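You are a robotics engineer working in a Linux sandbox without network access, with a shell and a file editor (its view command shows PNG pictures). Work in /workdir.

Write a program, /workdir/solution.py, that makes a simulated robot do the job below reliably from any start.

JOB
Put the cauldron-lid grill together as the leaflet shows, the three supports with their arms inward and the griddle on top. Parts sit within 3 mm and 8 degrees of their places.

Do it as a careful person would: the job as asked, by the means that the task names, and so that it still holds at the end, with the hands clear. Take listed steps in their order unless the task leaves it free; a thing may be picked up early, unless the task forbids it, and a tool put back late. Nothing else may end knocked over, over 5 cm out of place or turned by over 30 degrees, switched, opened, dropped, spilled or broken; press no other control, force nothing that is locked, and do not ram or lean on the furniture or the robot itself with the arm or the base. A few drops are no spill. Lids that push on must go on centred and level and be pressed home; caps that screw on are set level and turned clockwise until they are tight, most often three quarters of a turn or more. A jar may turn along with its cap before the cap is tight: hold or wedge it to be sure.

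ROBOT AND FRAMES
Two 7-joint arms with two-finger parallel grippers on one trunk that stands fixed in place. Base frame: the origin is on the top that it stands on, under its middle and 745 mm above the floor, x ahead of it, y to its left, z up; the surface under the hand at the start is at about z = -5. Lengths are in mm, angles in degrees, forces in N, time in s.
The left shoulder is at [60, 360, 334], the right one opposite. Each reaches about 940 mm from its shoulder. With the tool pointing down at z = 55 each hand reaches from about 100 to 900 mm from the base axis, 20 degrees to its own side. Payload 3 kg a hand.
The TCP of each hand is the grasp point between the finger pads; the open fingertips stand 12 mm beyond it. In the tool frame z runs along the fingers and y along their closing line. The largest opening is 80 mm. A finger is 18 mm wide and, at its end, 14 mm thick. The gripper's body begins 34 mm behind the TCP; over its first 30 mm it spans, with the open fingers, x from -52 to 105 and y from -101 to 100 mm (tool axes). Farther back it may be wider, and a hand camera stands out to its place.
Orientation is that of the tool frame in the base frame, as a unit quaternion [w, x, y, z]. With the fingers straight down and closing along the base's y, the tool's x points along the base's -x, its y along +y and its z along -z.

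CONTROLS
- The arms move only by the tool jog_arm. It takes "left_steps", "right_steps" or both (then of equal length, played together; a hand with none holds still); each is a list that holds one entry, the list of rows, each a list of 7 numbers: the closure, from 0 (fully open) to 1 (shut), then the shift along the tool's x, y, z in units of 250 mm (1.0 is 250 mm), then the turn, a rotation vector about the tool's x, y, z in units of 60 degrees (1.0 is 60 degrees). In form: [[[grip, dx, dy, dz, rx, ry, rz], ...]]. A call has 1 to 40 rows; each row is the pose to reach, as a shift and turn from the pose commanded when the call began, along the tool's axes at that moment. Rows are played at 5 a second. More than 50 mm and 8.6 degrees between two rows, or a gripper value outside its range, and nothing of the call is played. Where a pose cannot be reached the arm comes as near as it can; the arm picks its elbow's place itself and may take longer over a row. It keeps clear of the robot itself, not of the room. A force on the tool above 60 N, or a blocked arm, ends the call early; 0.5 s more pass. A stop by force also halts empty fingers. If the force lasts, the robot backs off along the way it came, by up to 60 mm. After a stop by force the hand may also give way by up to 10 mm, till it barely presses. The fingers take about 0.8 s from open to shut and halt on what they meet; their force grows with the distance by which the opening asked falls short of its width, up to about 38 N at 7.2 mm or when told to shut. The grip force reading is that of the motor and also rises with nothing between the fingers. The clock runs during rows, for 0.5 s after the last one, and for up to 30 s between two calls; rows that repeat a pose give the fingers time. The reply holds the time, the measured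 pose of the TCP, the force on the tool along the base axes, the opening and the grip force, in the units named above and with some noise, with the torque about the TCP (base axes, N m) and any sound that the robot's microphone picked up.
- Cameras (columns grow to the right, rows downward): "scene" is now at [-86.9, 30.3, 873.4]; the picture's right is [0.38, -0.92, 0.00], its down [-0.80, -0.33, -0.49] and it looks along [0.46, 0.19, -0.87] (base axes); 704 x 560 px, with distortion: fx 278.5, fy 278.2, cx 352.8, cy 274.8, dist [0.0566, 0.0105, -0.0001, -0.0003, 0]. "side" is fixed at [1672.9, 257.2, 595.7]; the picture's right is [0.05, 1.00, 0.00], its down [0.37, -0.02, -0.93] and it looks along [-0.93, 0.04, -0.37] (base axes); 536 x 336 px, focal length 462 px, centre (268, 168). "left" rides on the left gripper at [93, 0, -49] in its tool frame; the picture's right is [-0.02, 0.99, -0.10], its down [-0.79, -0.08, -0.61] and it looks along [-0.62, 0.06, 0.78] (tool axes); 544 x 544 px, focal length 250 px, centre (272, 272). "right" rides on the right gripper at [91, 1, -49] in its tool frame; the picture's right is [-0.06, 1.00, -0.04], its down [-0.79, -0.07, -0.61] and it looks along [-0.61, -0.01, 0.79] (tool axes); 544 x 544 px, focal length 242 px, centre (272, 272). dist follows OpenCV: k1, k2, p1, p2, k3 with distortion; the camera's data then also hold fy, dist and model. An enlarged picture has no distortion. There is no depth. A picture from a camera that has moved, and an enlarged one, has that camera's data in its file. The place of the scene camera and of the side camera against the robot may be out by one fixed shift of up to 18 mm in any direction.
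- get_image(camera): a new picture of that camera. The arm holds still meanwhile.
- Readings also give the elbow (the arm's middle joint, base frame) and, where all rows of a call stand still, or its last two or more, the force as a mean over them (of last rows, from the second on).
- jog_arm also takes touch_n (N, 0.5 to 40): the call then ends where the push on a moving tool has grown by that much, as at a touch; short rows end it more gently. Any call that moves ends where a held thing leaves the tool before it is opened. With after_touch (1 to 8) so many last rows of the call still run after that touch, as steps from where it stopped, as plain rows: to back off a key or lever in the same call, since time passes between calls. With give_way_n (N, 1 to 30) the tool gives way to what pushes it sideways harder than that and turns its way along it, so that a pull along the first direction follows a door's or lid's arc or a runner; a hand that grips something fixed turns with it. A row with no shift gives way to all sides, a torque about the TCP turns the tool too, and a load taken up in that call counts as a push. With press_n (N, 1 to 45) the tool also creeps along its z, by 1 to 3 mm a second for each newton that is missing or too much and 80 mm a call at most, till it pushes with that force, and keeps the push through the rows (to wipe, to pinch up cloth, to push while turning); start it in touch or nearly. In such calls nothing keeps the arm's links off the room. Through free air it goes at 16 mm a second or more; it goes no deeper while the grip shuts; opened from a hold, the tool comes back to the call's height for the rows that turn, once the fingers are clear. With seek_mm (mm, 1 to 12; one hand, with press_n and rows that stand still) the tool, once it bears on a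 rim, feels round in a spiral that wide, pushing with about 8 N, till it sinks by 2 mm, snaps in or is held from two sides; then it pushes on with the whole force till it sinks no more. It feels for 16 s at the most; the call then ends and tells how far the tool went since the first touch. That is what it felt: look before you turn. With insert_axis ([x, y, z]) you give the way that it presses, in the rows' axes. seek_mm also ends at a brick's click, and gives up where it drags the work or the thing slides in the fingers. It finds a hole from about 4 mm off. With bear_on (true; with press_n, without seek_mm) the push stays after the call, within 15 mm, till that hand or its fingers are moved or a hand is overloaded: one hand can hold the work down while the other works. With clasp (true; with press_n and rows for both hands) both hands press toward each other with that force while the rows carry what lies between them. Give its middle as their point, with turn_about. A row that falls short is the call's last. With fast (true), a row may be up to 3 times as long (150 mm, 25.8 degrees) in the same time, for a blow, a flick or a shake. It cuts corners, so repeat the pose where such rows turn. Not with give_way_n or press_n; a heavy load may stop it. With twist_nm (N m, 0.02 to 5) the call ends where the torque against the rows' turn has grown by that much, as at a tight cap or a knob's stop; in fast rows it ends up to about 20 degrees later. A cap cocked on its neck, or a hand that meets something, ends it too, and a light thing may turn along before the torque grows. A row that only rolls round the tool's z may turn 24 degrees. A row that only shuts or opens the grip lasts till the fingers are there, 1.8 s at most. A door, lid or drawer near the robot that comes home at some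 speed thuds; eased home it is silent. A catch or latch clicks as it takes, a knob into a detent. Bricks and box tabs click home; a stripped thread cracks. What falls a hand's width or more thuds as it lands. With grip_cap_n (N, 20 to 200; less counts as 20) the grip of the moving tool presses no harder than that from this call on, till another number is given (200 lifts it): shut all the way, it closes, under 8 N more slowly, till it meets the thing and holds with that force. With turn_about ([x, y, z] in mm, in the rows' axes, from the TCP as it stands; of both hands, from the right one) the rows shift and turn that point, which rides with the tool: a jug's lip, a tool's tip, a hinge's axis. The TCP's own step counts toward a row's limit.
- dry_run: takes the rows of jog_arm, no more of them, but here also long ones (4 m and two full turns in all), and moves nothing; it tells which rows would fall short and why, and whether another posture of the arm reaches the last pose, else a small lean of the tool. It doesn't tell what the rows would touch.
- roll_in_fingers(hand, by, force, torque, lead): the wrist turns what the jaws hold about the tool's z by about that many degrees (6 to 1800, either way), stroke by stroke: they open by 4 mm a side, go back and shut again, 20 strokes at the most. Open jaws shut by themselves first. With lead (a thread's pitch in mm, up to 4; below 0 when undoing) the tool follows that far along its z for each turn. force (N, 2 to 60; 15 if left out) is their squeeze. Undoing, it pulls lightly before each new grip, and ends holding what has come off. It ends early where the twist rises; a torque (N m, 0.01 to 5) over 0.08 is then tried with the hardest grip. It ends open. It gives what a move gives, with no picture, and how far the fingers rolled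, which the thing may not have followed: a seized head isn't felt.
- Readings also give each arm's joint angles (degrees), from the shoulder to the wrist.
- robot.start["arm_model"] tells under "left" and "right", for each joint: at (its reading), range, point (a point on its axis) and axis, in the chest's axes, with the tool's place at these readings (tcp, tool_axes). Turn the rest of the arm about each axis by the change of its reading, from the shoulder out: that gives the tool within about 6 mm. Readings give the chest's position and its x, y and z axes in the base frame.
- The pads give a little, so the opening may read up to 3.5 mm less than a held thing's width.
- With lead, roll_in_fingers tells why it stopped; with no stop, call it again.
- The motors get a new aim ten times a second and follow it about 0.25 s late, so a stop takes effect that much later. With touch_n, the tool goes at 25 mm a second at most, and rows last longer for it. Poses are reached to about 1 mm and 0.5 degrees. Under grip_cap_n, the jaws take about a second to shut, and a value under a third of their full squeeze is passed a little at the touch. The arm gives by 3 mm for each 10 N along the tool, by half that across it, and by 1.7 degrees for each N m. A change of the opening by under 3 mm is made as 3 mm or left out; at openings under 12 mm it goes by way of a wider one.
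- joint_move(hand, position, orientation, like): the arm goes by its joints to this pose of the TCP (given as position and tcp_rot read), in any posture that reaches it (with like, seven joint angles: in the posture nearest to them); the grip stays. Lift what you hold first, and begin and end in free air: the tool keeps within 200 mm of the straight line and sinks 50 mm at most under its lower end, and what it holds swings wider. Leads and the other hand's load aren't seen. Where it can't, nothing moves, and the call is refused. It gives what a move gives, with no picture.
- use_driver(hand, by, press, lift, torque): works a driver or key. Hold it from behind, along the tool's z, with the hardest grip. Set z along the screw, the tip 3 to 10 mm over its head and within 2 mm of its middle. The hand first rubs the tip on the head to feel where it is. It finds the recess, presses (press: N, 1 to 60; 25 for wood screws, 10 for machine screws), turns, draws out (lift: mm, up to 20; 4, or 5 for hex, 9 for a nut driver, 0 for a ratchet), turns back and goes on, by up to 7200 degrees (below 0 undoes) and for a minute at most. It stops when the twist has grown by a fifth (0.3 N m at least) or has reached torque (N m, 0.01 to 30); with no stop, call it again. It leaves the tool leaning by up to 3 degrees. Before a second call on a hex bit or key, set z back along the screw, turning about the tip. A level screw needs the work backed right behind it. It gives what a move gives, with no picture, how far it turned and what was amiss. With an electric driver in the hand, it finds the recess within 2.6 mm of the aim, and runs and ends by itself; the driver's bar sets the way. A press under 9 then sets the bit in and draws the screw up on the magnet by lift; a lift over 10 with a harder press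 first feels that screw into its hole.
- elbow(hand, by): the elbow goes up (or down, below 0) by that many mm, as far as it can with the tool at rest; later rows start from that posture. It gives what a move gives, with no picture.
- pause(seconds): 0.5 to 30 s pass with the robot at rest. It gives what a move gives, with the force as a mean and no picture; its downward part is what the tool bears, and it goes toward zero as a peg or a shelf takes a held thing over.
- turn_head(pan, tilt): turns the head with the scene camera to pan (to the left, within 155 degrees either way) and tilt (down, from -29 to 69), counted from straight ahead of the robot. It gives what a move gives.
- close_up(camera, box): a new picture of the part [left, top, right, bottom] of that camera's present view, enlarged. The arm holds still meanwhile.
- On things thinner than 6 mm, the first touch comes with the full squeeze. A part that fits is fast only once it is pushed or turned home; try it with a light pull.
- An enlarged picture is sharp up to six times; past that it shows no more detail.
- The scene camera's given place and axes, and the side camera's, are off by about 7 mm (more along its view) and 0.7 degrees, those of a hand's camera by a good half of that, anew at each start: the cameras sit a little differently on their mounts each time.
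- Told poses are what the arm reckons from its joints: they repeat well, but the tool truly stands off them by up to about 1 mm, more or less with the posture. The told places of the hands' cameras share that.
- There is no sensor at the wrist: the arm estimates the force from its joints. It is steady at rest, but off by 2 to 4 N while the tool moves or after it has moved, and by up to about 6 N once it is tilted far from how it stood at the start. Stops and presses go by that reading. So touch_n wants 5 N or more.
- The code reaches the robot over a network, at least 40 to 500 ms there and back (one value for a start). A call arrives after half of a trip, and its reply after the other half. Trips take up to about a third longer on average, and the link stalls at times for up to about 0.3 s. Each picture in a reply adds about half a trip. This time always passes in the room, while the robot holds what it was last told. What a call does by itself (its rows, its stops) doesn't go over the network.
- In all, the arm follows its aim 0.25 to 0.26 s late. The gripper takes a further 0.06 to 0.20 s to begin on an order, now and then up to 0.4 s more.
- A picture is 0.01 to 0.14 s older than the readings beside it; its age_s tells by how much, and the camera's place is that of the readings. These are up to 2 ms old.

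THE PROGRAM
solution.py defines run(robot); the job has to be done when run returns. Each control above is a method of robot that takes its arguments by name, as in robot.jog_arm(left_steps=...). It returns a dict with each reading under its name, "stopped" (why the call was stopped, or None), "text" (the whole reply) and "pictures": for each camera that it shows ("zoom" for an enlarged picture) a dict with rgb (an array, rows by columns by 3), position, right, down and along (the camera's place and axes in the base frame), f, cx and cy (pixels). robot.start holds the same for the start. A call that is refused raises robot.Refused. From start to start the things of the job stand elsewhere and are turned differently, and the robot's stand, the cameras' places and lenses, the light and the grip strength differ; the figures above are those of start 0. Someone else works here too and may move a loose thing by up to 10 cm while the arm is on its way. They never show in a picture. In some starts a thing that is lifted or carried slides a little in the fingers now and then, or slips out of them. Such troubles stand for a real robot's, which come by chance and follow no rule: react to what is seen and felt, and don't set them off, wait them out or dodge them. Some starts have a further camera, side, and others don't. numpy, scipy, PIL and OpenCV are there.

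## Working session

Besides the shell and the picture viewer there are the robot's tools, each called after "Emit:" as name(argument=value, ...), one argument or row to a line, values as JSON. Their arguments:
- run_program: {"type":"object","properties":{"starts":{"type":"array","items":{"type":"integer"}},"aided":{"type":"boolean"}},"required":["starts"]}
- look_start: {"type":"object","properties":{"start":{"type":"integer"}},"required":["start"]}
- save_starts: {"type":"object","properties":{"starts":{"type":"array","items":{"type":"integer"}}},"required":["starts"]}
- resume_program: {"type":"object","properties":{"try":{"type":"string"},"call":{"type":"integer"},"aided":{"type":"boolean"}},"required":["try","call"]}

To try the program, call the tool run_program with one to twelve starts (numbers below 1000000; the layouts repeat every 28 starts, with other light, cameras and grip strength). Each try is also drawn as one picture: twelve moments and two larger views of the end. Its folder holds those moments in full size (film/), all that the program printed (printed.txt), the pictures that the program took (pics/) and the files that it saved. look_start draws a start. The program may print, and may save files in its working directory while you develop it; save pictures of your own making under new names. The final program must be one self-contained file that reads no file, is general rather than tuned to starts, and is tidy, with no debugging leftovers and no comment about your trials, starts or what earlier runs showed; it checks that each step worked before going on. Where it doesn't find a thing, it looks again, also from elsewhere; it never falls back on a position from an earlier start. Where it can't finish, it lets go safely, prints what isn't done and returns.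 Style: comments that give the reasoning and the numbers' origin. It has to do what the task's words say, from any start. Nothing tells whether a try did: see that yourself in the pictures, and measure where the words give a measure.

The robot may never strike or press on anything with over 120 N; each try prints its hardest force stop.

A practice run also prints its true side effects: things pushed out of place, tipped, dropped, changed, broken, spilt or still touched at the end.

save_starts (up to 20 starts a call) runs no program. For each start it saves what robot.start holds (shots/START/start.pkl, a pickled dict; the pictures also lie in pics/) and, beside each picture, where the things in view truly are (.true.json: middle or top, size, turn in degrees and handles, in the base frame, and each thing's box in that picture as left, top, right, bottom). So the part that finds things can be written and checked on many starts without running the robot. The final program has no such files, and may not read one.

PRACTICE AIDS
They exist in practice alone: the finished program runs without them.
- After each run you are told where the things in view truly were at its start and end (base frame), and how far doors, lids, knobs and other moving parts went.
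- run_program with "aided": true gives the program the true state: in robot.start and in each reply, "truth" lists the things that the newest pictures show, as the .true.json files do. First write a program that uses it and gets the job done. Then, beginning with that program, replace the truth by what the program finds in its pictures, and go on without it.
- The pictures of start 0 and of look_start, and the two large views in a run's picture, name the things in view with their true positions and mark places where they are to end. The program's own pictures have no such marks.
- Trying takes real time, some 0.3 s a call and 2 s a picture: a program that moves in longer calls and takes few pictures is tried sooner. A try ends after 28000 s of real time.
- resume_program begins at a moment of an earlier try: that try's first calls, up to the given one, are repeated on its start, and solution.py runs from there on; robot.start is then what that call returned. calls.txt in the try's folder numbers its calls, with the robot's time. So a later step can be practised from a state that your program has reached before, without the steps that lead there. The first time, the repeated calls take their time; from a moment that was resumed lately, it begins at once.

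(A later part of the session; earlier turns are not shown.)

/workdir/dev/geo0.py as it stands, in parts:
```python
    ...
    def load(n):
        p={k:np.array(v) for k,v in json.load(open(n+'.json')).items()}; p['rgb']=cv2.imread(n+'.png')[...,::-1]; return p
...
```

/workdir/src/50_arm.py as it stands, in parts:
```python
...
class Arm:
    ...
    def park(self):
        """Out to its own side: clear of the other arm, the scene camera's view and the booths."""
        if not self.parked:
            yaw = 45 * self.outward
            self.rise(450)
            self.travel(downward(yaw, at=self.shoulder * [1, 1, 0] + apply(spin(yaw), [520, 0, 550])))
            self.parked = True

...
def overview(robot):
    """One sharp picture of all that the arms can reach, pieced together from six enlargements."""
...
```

```bash
cd /workdir && ls -la . src dev runs && cat src/10_geom.py src/20_solid.py
```

```text
.:
total 68
drwxr-xr-x  8 agent agent  4096 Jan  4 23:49 .
drwxr-xr-x 22 root  root   4096 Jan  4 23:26 ..
drwxr-xr-x  2 agent agent  4096 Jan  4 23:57 dev
drwxr-xr-x  2 agent agent  4096 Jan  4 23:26 pics
drwxr-xr-x 12 agent agent  4096 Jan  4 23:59 runs
drwxr-xr-x 34 agent agent  4096 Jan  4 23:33 shots
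-rw-r--r--  1 agent agent 31195 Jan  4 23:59 solution.py
drwxr-xr-x  2 agent agent  4096 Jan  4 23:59 src
drwxr-xr-x  3 agent agent  4096 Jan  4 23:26 start0

dev:
total 1156
drwxr-xr-x 2 agent agent    4096 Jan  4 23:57 .
drwxr-xr-x 8 agent agent    4096 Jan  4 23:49 ..
-rw-r--r-- 1 agent agent    4273 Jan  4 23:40 base.py
-rw-r--r-- 1 agent agent     457 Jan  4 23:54 cal0.pkl
-rw-r--r-- 1 agent agent     435 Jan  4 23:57 g5.py
-rw-r--r-- 1 agent agent    2111 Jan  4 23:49 geo0.py
-rw-r--r-- 1 agent agent    3987 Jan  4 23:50 geo1.py
-rw-r--r-- 1 agent agent    2563 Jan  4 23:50 geo2.py
-rw-r--r-- 1 agent agent    2945 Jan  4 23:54 geo3.py
-rw-r--r-- 1 agent agent    1624 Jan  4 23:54 geo4.py
-rw-r--r-- 1 agent agent 1093245 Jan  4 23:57 m.png
-rw-r--r-- 1 agent agent     640 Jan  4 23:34 mont.py
-rw-r--r-- 1 agent agent     779 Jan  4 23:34 summ.py
-rw-r--r-- 1 agent agent   36765 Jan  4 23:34 summ.txt

runs:
total 48
drwxr-xr-x 12 agent agent 4096 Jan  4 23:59 .
drwxr-xr-x  8 agent agent 4096 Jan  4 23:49 ..
drwxr-xr-x  4 agent agent 4096 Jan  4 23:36 003_start0
drwxr-xr-x  4 agent agent 4096 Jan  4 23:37 004_start0
drwxr-xr-x  4 agent agent 4096 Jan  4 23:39 005_start0
drwxr-xr-x  4 agent agent 4096 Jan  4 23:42 006_start0
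drwxr-xr-x  4 agent agent 4096 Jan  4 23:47 007_start0
drwxr-xr-x  4 agent agent 4096 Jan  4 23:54 008_start0
drwxr-xr-x  4 agent agent 4096 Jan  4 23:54 008_start4
drwxr-xr-x  4 agent agent 4096 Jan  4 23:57 009_start0
drwxr-xr-x  4 agent agent 4096 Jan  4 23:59 010_start0
drwxr-xr-x  4 agent agent 4096 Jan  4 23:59 010_start22

src:
total 48
drwxr-xr-x 2 agent agent  4096 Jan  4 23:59 .
drwxr-xr-x 8 agent agent  4096 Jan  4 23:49 ..
-rw-r--r-- 1 agent agent  1727 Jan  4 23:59 10_geom.py
-rw-r--r-- 1 agent agent  5062 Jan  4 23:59 20_solid.py
-rw-r--r-- 1 agent agent  5047 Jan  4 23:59 30_shapes.py
-rw-r--r-- 1 agent agent  7962 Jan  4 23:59 40_vision.py
-rw-r--r-- 1 agent agent 11114 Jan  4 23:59 50_arm.py
import functools
import itertools
from dataclasses import dataclass

import cv2
import numpy as np
from scipy.optimize import least_squares
from scipy.spatial import ConvexHull
from scipy.spatial.transform import Rotation

# ------------------------------------------------------------------ frames
# Poses are 4 x 4 matrices; lengths are in mm and angles in degrees.

UP = np.array([0.0, 0.0, 1.0])
norm = np.linalg.norm
inv = np.linalg.inv


def unit(v):
    v = np.asarray(v, float)
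    return v / np.maximum(norm(v, axis=-1, keepdims=True), 1e-9)


def turn_matrix(v):
    return Rotation.from_rotvec(np.asarray(v, float), degrees=True).as_matrix()


def turn_vector(m):
    return Rotation.from_matrix(m[..., :3, :3]).as_rotvec(degrees=True)


def pose(at=(0, 0, 0), turn=(0, 0, 0)):
    """A pose from a place and a rotation vector or matrix."""
    m = np.eye(4)
    m[:3, :3] = turn[:3, :3] if np.ndim(turn) == 2 else turn_matrix(turn)
    m[:3, 3] = at
    return m


def spin(angle):
    return pose(turn=[0, 0, angle])


def apply(m, points):
    return np.asarray(points) @ m[:3, :3].T + m[:3, 3]


def moved(m, shift=(0, 0, 0), turn=(0, 0, 0)):
    """The pose shifted, and turned about its own origin, along the outer frame's axes."""
    return pose(m[:3, 3] + shift, turn_matrix(turn) @ m[:3, :3])


def heading(v):
    return np.degrees(np.arctan2(v[1], v[0]))


def angle_between(a, b):
    return np.degrees(np.arccos(np.clip(unit(a) @ unit(b), -1, 1)))


def spread(a, b, step):
    """Points about a step apart between a and b, clear of both ends."""
    a, b = np.asarray(a, float), np.asarray(b, float)
    n = max(1, round(norm(b - a) / step))
    return a + np.outer((np.arange(n) + 0.5) / n, b - a)


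# ------------------------------------------------------------------ solids
# Each solid tells its edges as seen from an eye (points and their directions),
# which points it hides from that eye, and how far points are from its surface.

class Lathe:
    """A closed profile of (radius, height) corners, turned about z."""

    def __init__(self, profile, creases):
        self.a = np.array(profile, float)
        self.b = np.roll(self.a, -1, 0)
        self.creases = creases  # the corners that show as circles

    def edges(self, eye, step):
        found = []
        for r, z in self.a[list(self.creases)]:
            t = np.linspace(0, 2 * np.pi, int(np.clip(2 * np.pi * r / step, 16, 160)), False)
            c, s = np.cos(t), np.sin(t)
            found.append(np.c_[r * c, r * s, z + 0 * t, -s, c, 0 * t])
        away = np.hypot(*eye[:2])
        for (r, z0), (r1, z1) in zip(self.a, self.b):
            if r == r1 and z1 > z0 + 3 and r < away:  # an outer wall has two outlines
                for side in (-1, 1):
                    t = np.arctan2(eye[1], eye[0]) + side * np.arccos(r / away)
                    x, y = r * np.cos(t), r * np.sin(t)
                    found.append(spread([x, y, z0, *UP], [x, y, z1, *UP], step))
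        return np.vstack(found)

    def hides(self, eye, points):
        ray = unit(eye - points)
        rise = np.where(abs(ray[:, 2:]) < 1e-4, 1e-4, ray[:, 2:])
        (r, z), (dr, dz) = self.a.T, (self.b - self.a).T
        # The ray meets a profile side at the fraction u of it: a quadratic in u.
        t0, dt = (z - points[:, 2:]) / rise, dz / rise
        x, y = points[:, :1] + t0 * ray[:, :1], points[:, 1:2] + t0 * ray[:, 1:2]
        dx, dy = dt * ray[:, :1], dt * ray[:, 1:2]
        a, b, c = dx * dx + dy * dy - dr * dr + 1e-12, x * dx + y * dy - r * dr, x * x + y * y - r * r
        root = b * b - a * c
        hidden = np.zeros(len(points), bool)
        for sign in (-1, 1):
            u = (sign * np.sqrt(abs(root)) - b) / a
            hidden |= ((root > 0) & (u >= 0) & (u <= 1) & (t0 + u * dt > 0.4)).any(1)
        return hidden

    def distance(self, points):
        p = np.c_[np.hypot(points[:, 0], points[:, 1]), points[:, 2]][:, None] - self.a
        side = self.b - self.a
        u = np.clip((p * side).sum(2) / (side * side).sum(1), 0, 1)
        level = p[..., 1] / (side[:, 1] + 1e-9)
        inside = ((level >= 0) & (level < 1) & (level * side[:, 0] > p[..., 0])).sum(1) % 2
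        return norm(p - u[..., None] * side, axis=2).min(1) * (1 - 2 * inside)


class Block:
    """A convex outline of (x, z) corners with a width along y, put at a pose."""

    def __init__(self, outline, width, at=np.eye(4), shows=True):
        near, far = (apply(at, [(x, y, z) for x, z in outline]) for y in (-width / 2, width / 2))
        self.lines = [*zip(near, np.roll(near, 1, 0)), *zip(far, np.roll(far, 1, 0)),
                      *zip(near, far)] if shows else []
        self.faces = np.unique(ConvexHull(np.vstack([near, far])).equations.round(6), axis=0)

    def edges(self, eye, step):
        return line_edges(self.lines, step)

    def hides(self, eye, points):
        out = points @ self.faces[:, :3].T + self.faces[:, 3] + 0.03
        rate = unit(eye - points) @ self.faces[:, :3].T + 1e-9
        t = -out / rate
        return np.where(rate < 0, t, 0).max(1) < np.where(rate > 0, t, 1e9).min(1)

    def distance(self, points):
        out = points @ self.faces[:, :3].T + self.faces[:, 3]
        return out.max(1)


def box(x0, x1, z0, z1):
    return [(x0, z0), (x1, z0), (x1, z1), (x0, z1)]


def line_edges(lines, step):
    found = [spread([*a, *unit(b - a)], [*b, *unit(b - a)], max(step, norm(b - a) / 40))
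             for a, b in lines]
    return np.vstack([np.zeros((0, 6)), *found])


class Shape:
    """Solids, and further straight lines that show on them, all at one scale."""

    def __init__(self, solids, lines=(), scale=1.0):
        self.solids, self.lines, self.scale = solids, lines, scale

    def scaled(self, scale):
        return Shape(self.solids, self.lines, scale)

    def edges(self, eye, step):
        found = np.vstack([line_edges(self.lines, step),
                           *(s.edges(eye / self.scale, step) for s in self.solids)])
        found[:, :3] *= self.scale
        return found

    def points(self):
        """Points along all edges, for telling extent and collisions."""
        return self.edges(np.array([1e4, 0, 0]), 6.0)[:, :3]

    def hides(self, eye, points):
        return np.any([s.hides(eye / self.scale, points / self.scale) for s in self.solids], 0)

    def distance(self, points):
        return self.scale * np.min([s.distance(points / self.scale) for s in self.solids], 0)


def gap_between(shape, at, other, other_at):
    """About the least distance between two shapes; below 0 where they overlap."""
    return min(shape.distance(apply(inv(at) @ other_at, other.points)).min(),
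               other.distance(apply(inv(other_at) @ at, shape.points)).min())
```

```bash
cd /workdir && cat src/30_shapes.py src/40_vision.py
```

```text
# ------------------------------------------------------------------ the grill and the hand
# The figures are measured from close pictures of a grill whose deck is 206 mm wide.
# Grills differ in size by one common factor, which the program measures first.
# Each part's origin is the middle of its foot; the body's is the middle of its deck.

def square(half, z, at=np.eye(4)):
    corners = apply(at, [(x, y, z) for x, y in box(-half, half, -half, half)])
    return list(zip(corners, np.roll(corners, 1, 0)))


DECK_HEIGHT = 52.0  # over the table
BOARD_HEIGHT = 10.2  # the boards that the parts are laid out on
SOCKETS = [spin(90 + 120 * i) @ pose([91.0, 0, 0]) for i in range(3)]  # x points outward
DECK = Shape([Block(box(-103, 103, -46, 0), 206, shows=False)], square(103.0, -0.9))
BODY = Shape(
    DECK.solids + [Block(box(-9.7, 9.7, 0, 16.3), 19.4, at) for at in SOCKETS]
    + [Lathe([(0, 0), (14.4, 0), (14.4, 14.3), (12.4, 16.6), (8.15, 16.6), (8.15, 36.8),
              (7.05, 38.3), (0, 38.3)], range(1, 7))],
    DECK.lines + [line for at in SOCKETS for line in square(5.7, 16.3, at)])


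# Loose colour tests on log(R, G, B). They only spare the search hopeless places.

def red(c):
    return c[..., 0] - c[..., 1] > 0.25


def brass(c):
    return c[..., 1] - c[..., 2] > 0.6


def grey(c):
    return (c[..., 1] - c[..., 2] < 0.45) & (c[..., 0] - c[..., 1] < 0.5)


def black(c):
    return grey(c) & (c.mean(-1) < np.log(105))


def around(radius, z):
    return [(radius, 0, z), (0, radius, z), (-radius, 0, z), (0, -radius, z)]


@dataclass(eq=False)
class Kind:
    name: str
    shape: Shape
    tint: object  # its colour test
    probes: list  # points inside it, where that colour has to show
    seat: float = 0  # the height of its foot over the deck, once it is in place
    lead: float = 0  # how far it goes down from meeting its pin or socket to its seat
    width: float = 0  # between the fingers
    hold: float = 0  # the height at which the pads' middles take it
    ledge: float = 0  # the height that the fingertips have to stay above


GRILL = Kind("grill body", BODY, red, [(x, y, -5) for x, y in box(-85, 85, -85, 85)])
PAN = Kind(  # too wide for the jaws, so it is taken by the collar round its hole
    "drip pan",
    Shape([Lathe([(15.05, 0), (74.15, 0), (74.15, 22.5), (70.9, 22.5), (70.9, 4), (18.4, 4),
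                  (18.4, 12.3), (15.05, 12.3)], (0, 1, 2, 3, 6, 7))]),
    grey, around(45, 3), seat=0, lead=38.3, width=36.8, hold=8, ledge=4)
HEAD = Kind(
    "burner head",
    Shape([Lathe([(0, 0), (27.65, 0), (27.65, 31.2), (6.15, 31.2), (6.15, 50.9), (0, 52)], range(1, 5))]),
    grey, around(14, 30), seat=16.6, lead=21.7, width=55.6, hold=22)
RING = Kind(
    "flame ring",
    Shape([Lathe([(6.7, 0), (27.8, 0), (27.8, 13.4), (6.7, 13.4)], range(4))]),
    brass, around(17, 12), seat=47.9, lead=20.7, width=55.6, hold=7)
CAP = Kind(
    "burner cap",
    Shape([Lathe([(0, 0), (29.3, 0), (29.3, 11.3), (0, 13.5)], (1, 2))]),
    black, around(17, 6), seat=61.3, lead=7.3, width=59, hold=6)
SUPPORT = Kind(  # post, arm (along -x), lip and peg
    "lid support",
    Shape([Block(box(-7.25, 7.8, 20.2, 89.1), 12.05),
           Block([(-7.25, 89.1), (-37.2, 89.1), (-37.2, 82.5), (-7.25, 69.2)], 12.05),
           Block([(7.8, 89.1), (7.6, 99.8), (2.7, 93.5), (2.7, 89.1)], 12.05),
           Block(box(-5.05, 5.05, 0, 20.2), 10.1)]),
    black, [(0, 0, 30), (0, 0, 55), (0, 0, 80), (-22, 0, 84)], seat=0, lead=16.3, width=12.3, hold=71)
GRIDDLE = Kind(  # taken by its knob; it goes down between the supports' lips
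    "griddle",
    Shape([Lathe([(0, 0), (91.6, 0), (91.6, 5.8), (72.1, 13.2), (51.4, 19.8), (31, 23.6), (10.9, 26),
                  (10.9, 37.6), (14.2, 37.6), (14.2, 53), (0, 53.8)], (1, 2, 3, 4, 9))]),
    black, around(60, 8), seat=89.3, lead=11, width=29, hold=45)

# The leaflet's steps 2 to 7 (step 1 is the body itself).
LEAFLET = [PAN, HEAD, RING, CAP, SUPPORT, SUPPORT, SUPPORT, GRIDDLE]

# The hand in its tool frame, from the robot's data and from side views of it.
FINGERTIP = [(-10.5, -6.5), (10.5, -6.5), (10, 9), (6.5, 12), (-6.5, 12), (-10, 9)]
PAD_MIDDLE = 3.0  # beyond the TCP
PALM = Block([(-16, -34), (16, -34), (21, -42), (21, -110), (-21, -110), (-21, -42)], 203)
HAND_REST = Shape([PALM,
                   Block(box(-53, -21, -82, -42), 38),  # the box at its back
                   Block([(21, -100), (21, -80), (92, -42), (106, -42), (118, -72), (95, -90)], 50),
                   Lathe([(0, -290), (46, -290), (46, -148), (90, -148), (90, -108), (0, -108)], (1, 3, 4))])
MAST = Shape([Block(box(-190, -15, 0, 900), 90)])  # the scene camera's, in the base frame


@functools.lru_cache(maxsize=64)
def fingers(opening):
    shank = [(5, -6.5), (14.5, -6.5), (25, -22), (25, -34), (9, -34)]
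    solids = []
    for side in (0, 180):
        solids += [Block(FINGERTIP, 13.5, spin(side) @ pose([0, opening / 2 + 6.75, 0])),
                   Block(shank, 22, spin(side + 90) @ pose([opening / 2, 0, 0]))]
    return Shape(solids)


# ------------------------------------------------------------------ fitting shapes to pictures

def log_colour(rgb):
    """Logarithms make contrast count alike in bright and dim light; 20 keeps black's grain down."""
    return np.log(rgb + 20)


def sample(image, pixels):
    return cv2.remap(image, pixels.astype(np.float32), None, cv2.INTER_LINEAR,
                     borderMode=cv2.BORDER_REPLICATE)


class View:
    """A picture with its pinhole camera."""

    def __init__(self, rgb, camera, f, centre):
        self.rgb, self.camera, self.f, self.centre = rgb, camera, f, np.asarray(centre, float)
        self.size = np.array(rgb.shape[1::-1])
        self.image = cv2.GaussianBlur(rgb.astype(np.float32), (0, 0), 1.0)
        self.screens = []  # (shape, pose) of whatever may stand in the way
        self.fields = {}

    @classmethod
    def of(cls, picture):
        axes = np.array([picture["right"], picture["down"], picture["along"]]).T
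        camera = pose(picture["position"], Rotation.from_matrix(axes).as_matrix())
        # The told centre counts from the picture's corner, arrays from a pixel's middle.
        return cls(picture["rgb"], camera, picture["f"], [picture["cx"] - 0.5, picture["cy"] - 0.5])

    def pixels(self, seen):
        return seen[..., :2] / np.maximum(seen[..., 2:], 1.0) * self.f + self.centre

    def project(self, points):
        return self.pixels(apply(inv(self.camera), points))

    def per_mm(self, points):
        return self.f / max(np.median(apply(inv(self.camera), points)[..., 2]), 50)

    def contains(self, pixels):
        return ((pixels > 3) & (pixels < self.size - 4)).all(-1)

    def shows(self, points):
        """Which points of the base frame lie in the picture with no screen before them."""
        free = self.contains(self.project(points))
        for shape, at in self.screens:
            back = inv(at)
            free[free] = ~shape.hides(apply(back, self.camera[:3, 3]), apply(back, points[free]))
        return free

    def edges(self, shape, at, step):
        """The shape's visible edge points, their pixels, and the edges' normals there."""
        seen = inv(self.camera) @ at
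        eye = inv(seen)[:3, 3]
        edges = shape.edges(eye, step)
        edges = edges[~shape.hides(eye, edges[:, :3])]
        edges = edges[self.shows(apply(at, edges[:, :3]))]
        pixels = self.pixels(apply(seen, edges[:, :3]))
        along = unit(self.pixels(apply(seen, edges[:, :3] + 0.1 * edges[:, 3:])) - pixels)
        return edges[:, :3], pixels, along[:, ::-1] * [1, -1]

    def match(self, pixels, normals, band):
        """How far along its normal each point's edge lies, and how sure that is (0 to 1).

        Every step of colour within the band (px) votes, by its contrast and its nearness."""
        stride = max(1.0, band / 8)
        reach = np.ceil(2.5 * band / stride) + 6
        s = np.arange(-reach, reach + 1) * stride
        line = pixels[:, None] + s[:, None] * normals[:, None]
        along = (normals[:, ::-1] * [1, -1])[:, None]
        strips = [sample(self.image, line + d * along) for d in (-6, -4, -2, 0, 2, 4, 6)]
        colour = np.mean(strips, 0)
        slope = norm(colour[:, 3:-1] - colour[:, 1:-3], axis=2)
        before, peak, after = slope[:, :-2], slope[:, 1:-1], slope[:, 2:]
        top = (peak > before) & (peak >= after)
        at = s[3:-3] + stride * top * (after - before) / np.maximum(2 * (2 * peak - before - after), 1e-6)
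        across = norm(log_colour(colour[:, 5:-1]) - log_colour(colour[:, 1:-5]), axis=2)
        oblique = norm(log_colour(strips[-1]) - log_colour(strips[0]), axis=2)[:, 3:-3]
        grain = min(np.quantile(across, 0.2), 0.03)
        contrast = top * np.maximum(across - 0.4 * np.maximum(oblique - 3 * grain, 0) - grain, 0)
        vote = contrast ** 2 / (contrast ** 2 + (0.04 + 2 * grain) ** 2) * np.exp(-0.5 * (at / band) ** 2)
        share = (vote * contrast ** 0.25) ** 3 + 1e-12
        return (share * at).sum(1) / share.sum(1), vote.max(1)

    def field(self, blur):
        """Each pixel's edge direction as a doubled angle, of length near 1 on a clear edge."""
        blur = round(max(blur, 1.0) * 2) / 2
        if blur not in self.fields:
            image = log_colour(cv2.GaussianBlur(self.image, (0, 0), blur))
            # A blurred step's slope, times 2.5 blurs, is the step's height.
            gy, gx = (g * 2.5 * np.hypot(blur, 1.5) for g in np.gradient(image, axis=(0, 1)))
            field = np.dstack([(gx * gx - gy * gy).sum(2), 2 * (gx * gy).sum(2)])
            field /= (gx * gx + gy * gy).sum(2, keepdims=True) + 0.1 ** 2
            field[[0, -1]] = field[:, [0, -1]] = 0
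            self.fields[blur] = field.astype(np.float32)
        return self.fields[blur]


def search(view, shape, probes, tint, poses, reach, step):
    """Slides each pose over the table, up to reach either way, till the shape's edges lie
    on edges of the picture. Returns (score, pose) of the best places, the best first."""
    ticks = np.arange(-round(reach / step), round(reach / step) + 1) * step
    grid = np.stack(np.meshgrid(ticks, ticks, 0.0), -1).reshape(-1, 3)
    shifts = (grid @ view.camera[:3, :3])[:, None]
    back, hits = inv(view.camera), []
    for at in poses:
        pixels = view.pixels(apply(back @ at, probes) + shifts)
        passed = tint(log_colour(sample(view.image, pixels))) & view.contains(pixels)
        alive = np.flatnonzero(passed.mean(1) > 0.7)
        if not len(alive):
            continue
        points, _, normals = view.edges(shape, moved(at, grid[alive].mean(0)), 4.0)
        if len(points) < 20:
            continue
        seen = apply(back @ at, points)
        field = view.field(0.5 * step * view.per_mm(apply(at, points)))
        doubled = np.c_[normals[:, 0] ** 2 - normals[:, 1] ** 2, 2 * normals.prod(1)]
        for count in (20, 60, len(points)):  # a few points weed most places out
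            some = np.linspace(0, len(points) - 1, min(count, len(points))).astype(int)
            score = (sample(field, view.pixels(seen[some] + shifts[alive])) * doubled[some]).sum(2).mean(1)
            best = np.argsort(-score)[:max(len(alive) // 8, 30)]
            alive, score = alive[best], score[best]
        for _ in range(3):
            if len(alive):
                hits.append((float(score[0]), moved(at, grid[alive[0]])))
                apart = norm(grid[alive] - grid[alive[0]], axis=1) > 20
                alive, score = alive[apart], score[apart]
    return sorted(hits, key=lambda hit: -hit[0])


def fit(sights, doubt, widths):
    """Least-squares fit of shapes' edges to pictures.

    Each sight is (view, shape, place), where place(x) gives the shape's pose for the
    unknowns x; doubt is how far each unknown may be from zero. The band in which edges
    are sought narrows through widths (mm). Returns x and the share of edges found."""
    doubt = np.asarray(doubt, float)
    x, found = np.zeros(len(doubt)), []
    for width in widths:
        lhs, rhs, found = np.diag(doubt ** -2.0), -x / doubt ** 2, []
        for view, shape, place in sights:
            at = place(x)
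            points, pixels, normals = view.edges(shape, at, 2.0)
            if len(points) < 8:
                continue
            band = max(width * view.per_mm(apply(at, points)), 1.0)
            offset, sure = view.match(pixels, normals, band)
            rates = np.array([((view.project(apply(place(x + d), points)) - pixels) * normals).sum(1)
                              for d in np.diag(doubt * 1e-3)]).T / (doubt * 1e-3)
            # Neighbouring points err together, so each counts for less than its band says.
            weight = sure / (2 * band) ** 2
            lhs += rates.T @ (rates * weight[:, None])
            rhs += rates.T @ (weight * offset)
            found.append(sure)
        x = x + np.linalg.solve(lhs, rhs)
    return x, float(np.concatenate(found).mean()) if found else 0.0
```

```bash
cd /workdir && cat src/50_arm.py; tail -30 solution.py; cat dev/mont.py
```

```text
# ------------------------------------------------------------------ the arms

class Setback(Exception):
    """A step did not work out; the job looks again and tries anew."""


FINGERS_DOWN = pose(turn=[0, 180, 0])  # the hand's camera is then on the side of -x
ROW_TIME = 0.2
HIGH = 350  # a TCP this high clears the leaflet (270 mm) even where a joint move sags by 50


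def downward(yaw, pitch=0, at=(0, 0, 0)):
    """A tool pose with the fingers down; pitch leans it so that its camera's side rises."""
    return pose(at) @ spin(yaw) @ FINGERS_DOWN @ pose(turn=[0, pitch, 0])


class Arm:
    def __init__(self, robot, side):
        self.robot, self.side = robot, side
        start, model = robot.start, robot.start["arm_model"][side]
        chest = pose(start["chest position"], np.transpose(start["chest axes"]))
        self.zero, self.limits = np.array(model["at"]), np.array(model["range"], float)
        self.pivots = apply(chest, model["point"])
        self.axes = unit(model["axis"]) @ chest[:3, :3].T
        self.zero_tool = chest @ pose(model["tcp"], turn_vector(np.transpose(model["tool_axes"])))
        self.shoulder = self.pivots[0]
        self.outward = np.sign(self.shoulder[1])
        self.read(start)
        self.opening = self.gap
        self.wide = View.of(start["pictures"][side])
        self.mount = inv(self.tool) @ self.wide.camera  # as told
        self.mount_error = np.eye(4)  # as found by calibration
        self.parked = False

    def read(self, reply):
        w, x, y, z = reply[f"{self.side}_tcp_rot"]
        self.tool = pose(reply[f"{self.side}_position"], Rotation.from_quat([x, y, z, w]).as_matrix())
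        self.joints = np.array(reply[f"{self.side}_joint angles"], float)
        self.gap = reply[f"{self.side}_finger_gap"]
        self.force = np.array(reply[f"{self.side}_ft_force"], float)
        self.stopped = reply["stopped"]

    # Kinematics, for many poses at once.

    def forward(self, joints):
        """The tool's poses, and the joints' places and axes."""
        m = np.tile(np.eye(4), (len(joints), 1, 1))
        pivots, axes = [], []
        for pivot, axis, angle in zip(self.pivots, self.axes, (joints - self.zero).T):
            pivots.append(m[:, :3, :3] @ pivot + m[:, :3, 3])
            axes.append(m[:, :3, :3] @ axis)
            m[:, :3, :3] = m[:, :3, :3] @ turn_matrix(np.outer(angle, axis))
            m[:, :3, 3] = pivots[-1] - m[:, :3, :3] @ pivot
        return m @ self.zero_tool, np.stack(pivots, 1), np.stack(axes, 1)

    def solve(self, tools):
        """Joint angles with the elbow up, and how far they are from a limit (below 0: no reach)."""
        tools = np.array(tools)
        low, high = self.limits.T.copy()
        low[3] = 28  # the elbow is straight at 27 degrees
        joints = np.tile([0.0, 10, 0, 120, 0, 50, 0], (len(tools), 1))
        joints[:, 0] = heading((tools[:, :3, 3] - self.shoulder).T) * self.axes[0, 2]
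        rest = inv(self.forward(joints)[0]) @ tools
        roll = np.arctan2(rest[:, 1, 0] - rest[:, 0, 1], rest[:, 0, 0] + rest[:, 1, 1])
        joints[:, 6] = np.degrees(roll) * (self.axes[6] @ self.zero_tool[:3, 2])
        for steps_left in range(30, 0, -1):
            now, pivots, axes = self.forward(joints)
            # 300 mm of shift weigh as much as a radian of turn.
            error = np.c_[(tools - now)[:, :3, 3] / 300, np.radians(turn_vector(tools @ inv(now)))]
            rates = np.concatenate([np.cross(axes, now[:, None, :3, 3] - pivots) / 300, axes], 2)
            undo = rates @ inv(rates.transpose(0, 2, 1) @ rates + 1e-3 * np.eye(6))
            wish = np.zeros_like(joints)
            wish[:, 2] = -0.3 * np.radians(joints[:, 2]) * (steps_left > 5)
            left = error - np.einsum("nj,njk->nk", wish, rates)
            change = np.degrees(wish + np.einsum("njk,nk->nj", undo, left))
            joints += change * np.minimum(1, 25 / (abs(change).max(1, keepdims=True) + 1e-9))
            joints[:, :6] = np.clip(joints[:, :6], low[:6], high[:6])
        middle = self.limits[6].mean()
        joints[:, 6] = (joints[:, 6] - middle + 180) % 360 - 180 + middle
        margin = np.minimum(joints - low, high - joints).min(1)
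        return joints, np.where(norm(error, axis=1) * 300 < 0.5, margin, -1)

    # Moves. Rows count from the measured pose, so each move also mends the last one's error.

    def play(self, tools, **options):
        """Plays tool poses as rows; says whether they ran to their end."""
        self.parked = False
        for first in range(0, len(tools), 40):
            rows, last = [], np.zeros(3)
            for tool in tools[first:first + 40]:
                step = inv(self.tool) @ tool
                turn = turn_vector(step)
                if norm(turn - last) > 180:  # past half a turn the vector flips over
                    turn -= 360 * unit(turn)
                rows.append([1 - self.opening / 80, *(step[:3, 3] / 250), *(turn / 60)])
                last = turn
            self.read(self.robot.jog_arm(**{f"{self.side}_steps": [np.array(rows).tolist()]}, **options))
            if self.stopped:
                return False
        return True

    def line(self, goal, speed, **options):
        """Goes straight toward the goal at an even speed (mm/s); says whether nothing stopped it."""
        shift, turn = goal[:3, 3] - self.tool[:3, 3], turn_vector(goal @ inv(self.tool))
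        count = int(max(norm(shift) / (speed * ROW_TIME), norm(turn) / 6)) + 1
        return self.play([moved(self.tool, shift * t, turn * t)
                          for t in np.arange(1, count + 1) / count], **options)

    def move(self, goal, speed=120, **options):
        """A straight move that has to arrive."""
        self.line(goal, speed, **options)
        self.expect(goal)

    def glide(self, goal):
        """A long straight move with a soft start and end, on which the wrist turns the way
        round that its limits allow."""
        joints, margin = self.solve([goal])
        if margin[0] < 0:
            raise Setback(f"the {self.side} hand can't reach there")
        start, shift = self.tool[:3, 3], goal[:3, 3] - self.tool[:3, 3]
        for count in itertools.count(int(norm(shift) / 28) + 2):
            ease = 0.5 - 0.5 * np.cos(np.linspace(0, np.pi, count + 1))[:, None]
            way = self.forward(self.joints + ease * (joints[0] - self.joints))[0]
            if norm(turn_vector(way[1:] @ inv(way[:-1])), axis=1).max() < 7:
                break
        way[:, :3, 3] = start + ease * shift
        way[-1] = goal
        # A call turns less than half a turn, beyond which a rotation vector is ill-behaved.
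        turned = np.cumsum(norm(turn_vector(way[1:] @ inv(way[:-1])), axis=1))
        leg = turned // (turned[-1] / (turned[-1] // 150 + 1) + 1e-6)
        for i in np.unique(leg):
            if not self.play(way[1:][leg == i]):
                break
        self.expect(goal)

    def expect(self, goal):
        miss = inv(goal) @ self.tool
        if self.stopped or norm(miss[:3, 3]) > 4 or norm(turn_vector(miss)) > 3:
            raise Setback(f"the {self.side} hand did not arrive ({self.stopped or 'it fell short'})")

    def rise(self, height=HIGH):
        """Goes up to the height; a stretched arm draws in on the way."""
        if self.tool[2, 3] < height - 5:
            inward = unit((self.shoulder - self.tool[:3, 3]) * [1, 1, 0])
            goals = [moved(self.tool, UP * (height - self.tool[2, 3]) + inward * d) for d in (0, 40, -40, 100)]
            self.line(goals[np.argmax(self.solve(goals)[1] > 3)], 200)

    def travel(self, goal):
        """Takes the empty hand to the goal over the top of everything. The joint move also
        brings the elbow back up, as it drifts during rows."""
        self.rise()
        over = moved(goal, UP * max(HIGH - goal[2, 3], 0))
        joints, margin = self.solve([over])
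        x, y, z, w = Rotation.from_matrix(over[:3, :3]).as_quat().tolist()
        try:
            self.parked = False
            self.read(self.robot.joint_move(hand=self.side, position=over[:3, 3].tolist(),
                                            orientation=[w, x, y, z], like=joints[0].tolist()))
        except self.robot.Refused:
            self.glide(over)
        if goal[2, 3] < HIGH:
            self.move(goal, 200)

    def park(self):
        """Out to its own side: clear of the other arm, the scene camera's view and the booths."""
        if not self.parked:
            yaw = 45 * self.outward
            self.rise(450)
            self.travel(downward(yaw, at=self.shoulder * [1, 1, 0] + apply(spin(yaw), [520, 0, 550])))
            self.parked = True

    def grip(self, opening):
        self.opening = float(np.clip(opening, 0, 80))
        self.play([self.tool])

    def eye(self, tool):
        """The camera's pose at a pose of the tool."""
        return tool @ self.mount @ self.mount_error

    def look(self, points, margin):
        """An enlarged picture of the points, with a margin (mm) round them."""
        seen = apply(inv(self.eye(self.tool)), points)
        pixels = self.wide.pixels(seen)
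        pad = margin * self.wide.f / np.maximum(seen[:, 2:], 30)
        low = np.clip((pixels - pad).min(0), 0, self.wide.size)
        high = np.clip((pixels + pad).max(0), 0, self.wide.size)
        half = np.clip((high - low).max(), self.wide.size.min() / 6, self.wide.size.min() - 2) / 2
        middle = np.clip((low + high) / 2, half, self.wide.size - half)
        reply = self.robot.close_up(camera=self.side, box=[int(v) for v in (*middle - half, *middle + half)])
        view = View.of(reply["pictures"]["zoom"])
        # The camera's pose is told with more digits than the tool's.
        self.tool = view.camera @ inv(self.mount)
        view.camera = self.eye(self.tool)
        view.screens = [(Shape([PALM, *fingers(round(self.gap)).solids]), self.tool)]
        return view


def overview(robot):
    """One sharp picture of all that the arms can reach, pieced together from six enlargements."""
    robot.turn_head(pan=0, tilt=60)
    wide = View.of(robot.get_image(camera="scene")["pictures"]["scene"])
    f, centre, size = 1200.0, np.array([920.0, 520.0]), (1840, 1080)
    total, weights = np.zeros((size[1], size[0], 3), np.float32), np.full(size[::-1], 1e-6, np.float32)
    for middle in itertools.product((-0.48, 0, 0.48), (-0.2, 0.23)):  # as tangents of the view angle
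        corners = np.clip((middle + np.outer([-1, 1], [0.3, 0.24])) * wide.f + wide.centre, 0, wide.size)
        reply = robot.close_up(camera="scene", box=[int(v) for v in corners.ravel()])
        tile = View.of(reply["pictures"]["zoom"])
        warp = np.c_[np.eye(2) * f / tile.f, centre - tile.centre * f / tile.f]
        fade = np.outer(*(np.minimum(np.arange(n), np.arange(n)[::-1]) for n in tile.size[::-1]))
        weight = cv2.warpAffine(fade.astype(np.float32), warp, size)
        total += cv2.warpAffine(tile.rgb, warp, size) * weight[..., None]
        weights += weight
    return View((total / weights[..., None]).astype(np.uint8), wide.camera, f, centre)


        view.camera = self.eye(self.tool)
        view.screens = [(Shape([PALM, *fingers(round(self.gap)).solids]), self.tool)]
        return view


def overview(robot):
    """One sharp picture of all that the arms can reach, pieced together from six enlargements."""
    robot.turn_head(pan=0, tilt=60)
    wide = View.of(robot.get_image(camera="scene")["pictures"]["scene"])
    f, centre, size = 1200.0, np.array([920.0, 520.0]), (1840, 1080)
    total, weights = np.zeros((size[1], size[0], 3), np.float32), np.full(size[::-1], 1e-6, np.float32)
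    for middle in itertools.product((-0.48, 0, 0.48), (-0.2, 0.23)):  # as tangents of the view angle
        corners = np.clip((middle + np.outer([-1, 1], [0.3, 0.24])) * wide.f + wide.centre, 0, wide.size)
        reply = robot.close_up(camera="scene", box=[int(v) for v in corners.ravel()])
        tile = View.of(reply["pictures"]["zoom"])
        warp = np.c_[np.eye(2) * f / tile.f, centre - tile.centre * f / tile.f]
        fade = np.outer(*(np.minimum(np.arange(n), np.arange(n)[::-1]) for n in tile.size[::-1]))
        weight = cv2.warpAffine(fade.astype(np.float32), warp, size)
        total += cv2.warpAffine(tile.rgb, warp, size) * weight[..., None]
        weights += weight
    return View((total / weights[..., None]).astype(np.uint8), wide.camera, f, centre)


def run(robot):
    import pickle
    A=[Arm(robot,s) for s in ('left','right')]
    for a in A: a.park(); print(a.joints,a.stopped)
    v=overview(robot)
    pickle.dump(dict(view=(v.rgb,v.camera,v.f,v.centre),truth=robot.start['truth']),open('data.pkl','wb'))
    print('\n'*3000)
import sys,cv2,numpy as np
def mont(files,out,cols,w=None):
    ims=[cv2.imread(f) if isinstance(f,str) else f for f in files]
    if w: ims=[cv2.resize(i,(w,int(i.shape[0]*w/i.shape[1])),interpolation=cv2.INTER_AREA if w<i.shape[1] else cv2.INTER_CUBIC) for i in ims]
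    H=max(i.shape[0] for i in ims);W=max(i.shape[1] for i in ims)
    rows=(len(ims)+cols-1)//cols
    M=np.zeros((rows*H,cols*W,3),np.uint8)
    for k,i in enumerate(ims):
        M[k//cols*H:k//cols*H+i.shape[0],k%cols*W:k%cols*W+i.shape[1]]=i
    cv2.imwrite(out,M)
if __name__=='__main__':
    mont(sys.argv[4:],sys.argv[1],int(sys.argv[2]),int(sys.argv[3]) or None)
```

View /workdir/start0/pics/000_scene.png

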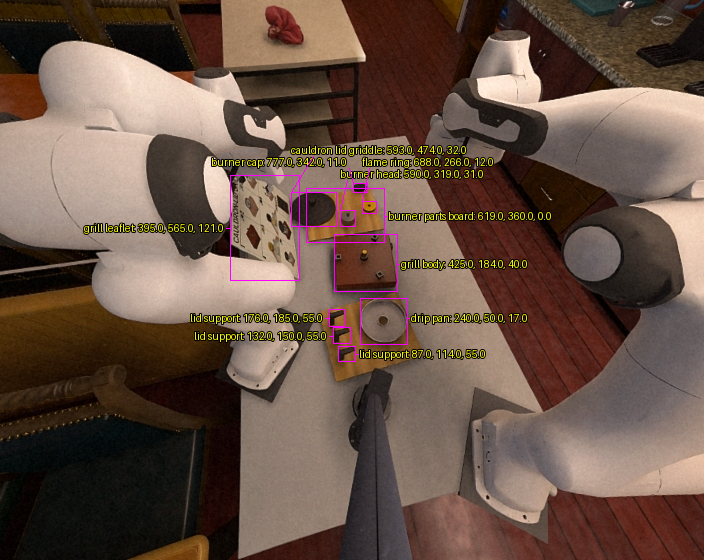

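```bash
cd /workdir && sed -i 's/        self.opening = self.gap$/        self.opening = float(np.clip(self.gap, 0, 80))/' src/50_arm.py && cat > dev/run_collect.py <<'E'
def run(robot):
    import pickle
    A=[Arm(robot,s) for s in ('left','right')]
    for a in A: a.park(); print(a.joints,a.stopped)
    v=overview(robot)
    r=robot.get_image(camera='scene')
    pickle.dump(dict(view=(v.rgb,v.camera,v.f,v.centre),truth=r['truth'],truth0=robot.start['truth']),open('data.pkl','wb'))
    print('\n'*3000)
E
cat src/[1-5]*.py dev/run_collect.py > solution.py
python3 -c "
import pickle,cv2
d=pickle.load(open('runs/010_start0/data.pkl','rb'))
cv2.imwrite('dev/m.png',d['view'][0][:,:,::-1]); print(d['view'][1:]); print(d['truth'])
"
```

```text
(array([[-1.65621566e-03, -8.66197716e-01,  4.99698682e-01,
        -8.03000000e+01],
       [-9.99998628e-01,  1.43626619e-03, -8.24742808e-04,
        -1.00000000e-01],
       [-3.30998692e-06, -4.99699363e-01, -8.66198907e-01,
         8.73900000e+02],
       [ 0.00000000e+00,  0.00000000e+00,  0.00000000e+00,
         1.00000000e+00]]), 1200.0, array([920., 520.]))
[{'name': 'grill body', 'centre': [425.0, 184.0, 40.0], 'size': [206.0, 214.0, 90.0], 'yaw': 26.0, 'tilt': 0, 'foot_top_z': [-5.0, 85.0]}, {'name': 'drip pan', 'centre': [240.0, 50.0, 17.0], 'size': [148.0, 145.0, 23.0], 'yaw': -163.0, 'tilt': 0, 'foot_top_z': [6.0, 28.0]}, {'name': 'burner head', 'centre': [590.0, 319.0, 31.0], 'size': [56.0, 56.0, 52.0], 'yaw': -103.0, 'tilt': 0, 'foot_top_z': [5.0, 57.0]}, {'name': 'flame ring', 'centre': [688.0, 266.0, 12.0], 'size': [56.0, 56.0, 13.0], 'yaw': 143.0, 'tilt': 0, 'foot_top_z': [5.0, 19.0]}, {'name': 'burner cap', 'centre': [777.0, 342.0, 11.0], 'size': [59.0, 59.0, 14.0], 'yaw': 14.0, 'tilt': 19, 'foot_top_z': [-8.0,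 30.0]}, {'name': 'lid support', 'centre': [87.0, 114.0, 55.0], 'size': [45.0, 12.0, 101.0], 'yaw': 128.0, 'tilt': 3, 'foot_top_z': [4.0, 107.0]}, {'name': 'lid support', 'centre': [132.0, 150.0, 55.0], 'size': [45.0, 12.0, 101.0], 'yaw': 128.0, 'tilt': 3, 'foot_top_z': [4.0, 107.0]}, {'name': 'lid support', 'centre': [176.0, 185.0, 55.0], 'size': [45.0, 12.0, 101.0], 'yaw': 128.0, 'tilt': 3, 'foot_top_z': [4.0, 107.0]}, {'name': 'cauldron lid griddle', 'centre': [593.0, 474.0, 32.0], 'size': [184.0, 184.0, 54.0], 'yaw': 85.0, 'tilt': 0, 'foot_top_z': [5.0, 59.0]}, {'name': 'grill leaflet', 'centre': [395.0, 565.0, 121.0], 'size': [399.0, 183.0, 252.0], 'yaw': 34.0, 'tilt': 0, 'foot_top_z': [-5.0, 248.0]}, {'name': 'burner parts board', 'centre': [619.0, 360.0, 0.0], 'size': [230.0, 299.0, 10.0], 'yaw': 34.0, 'tilt': 0, 'foot_top_z': [-5.0, 5.0]}]
```

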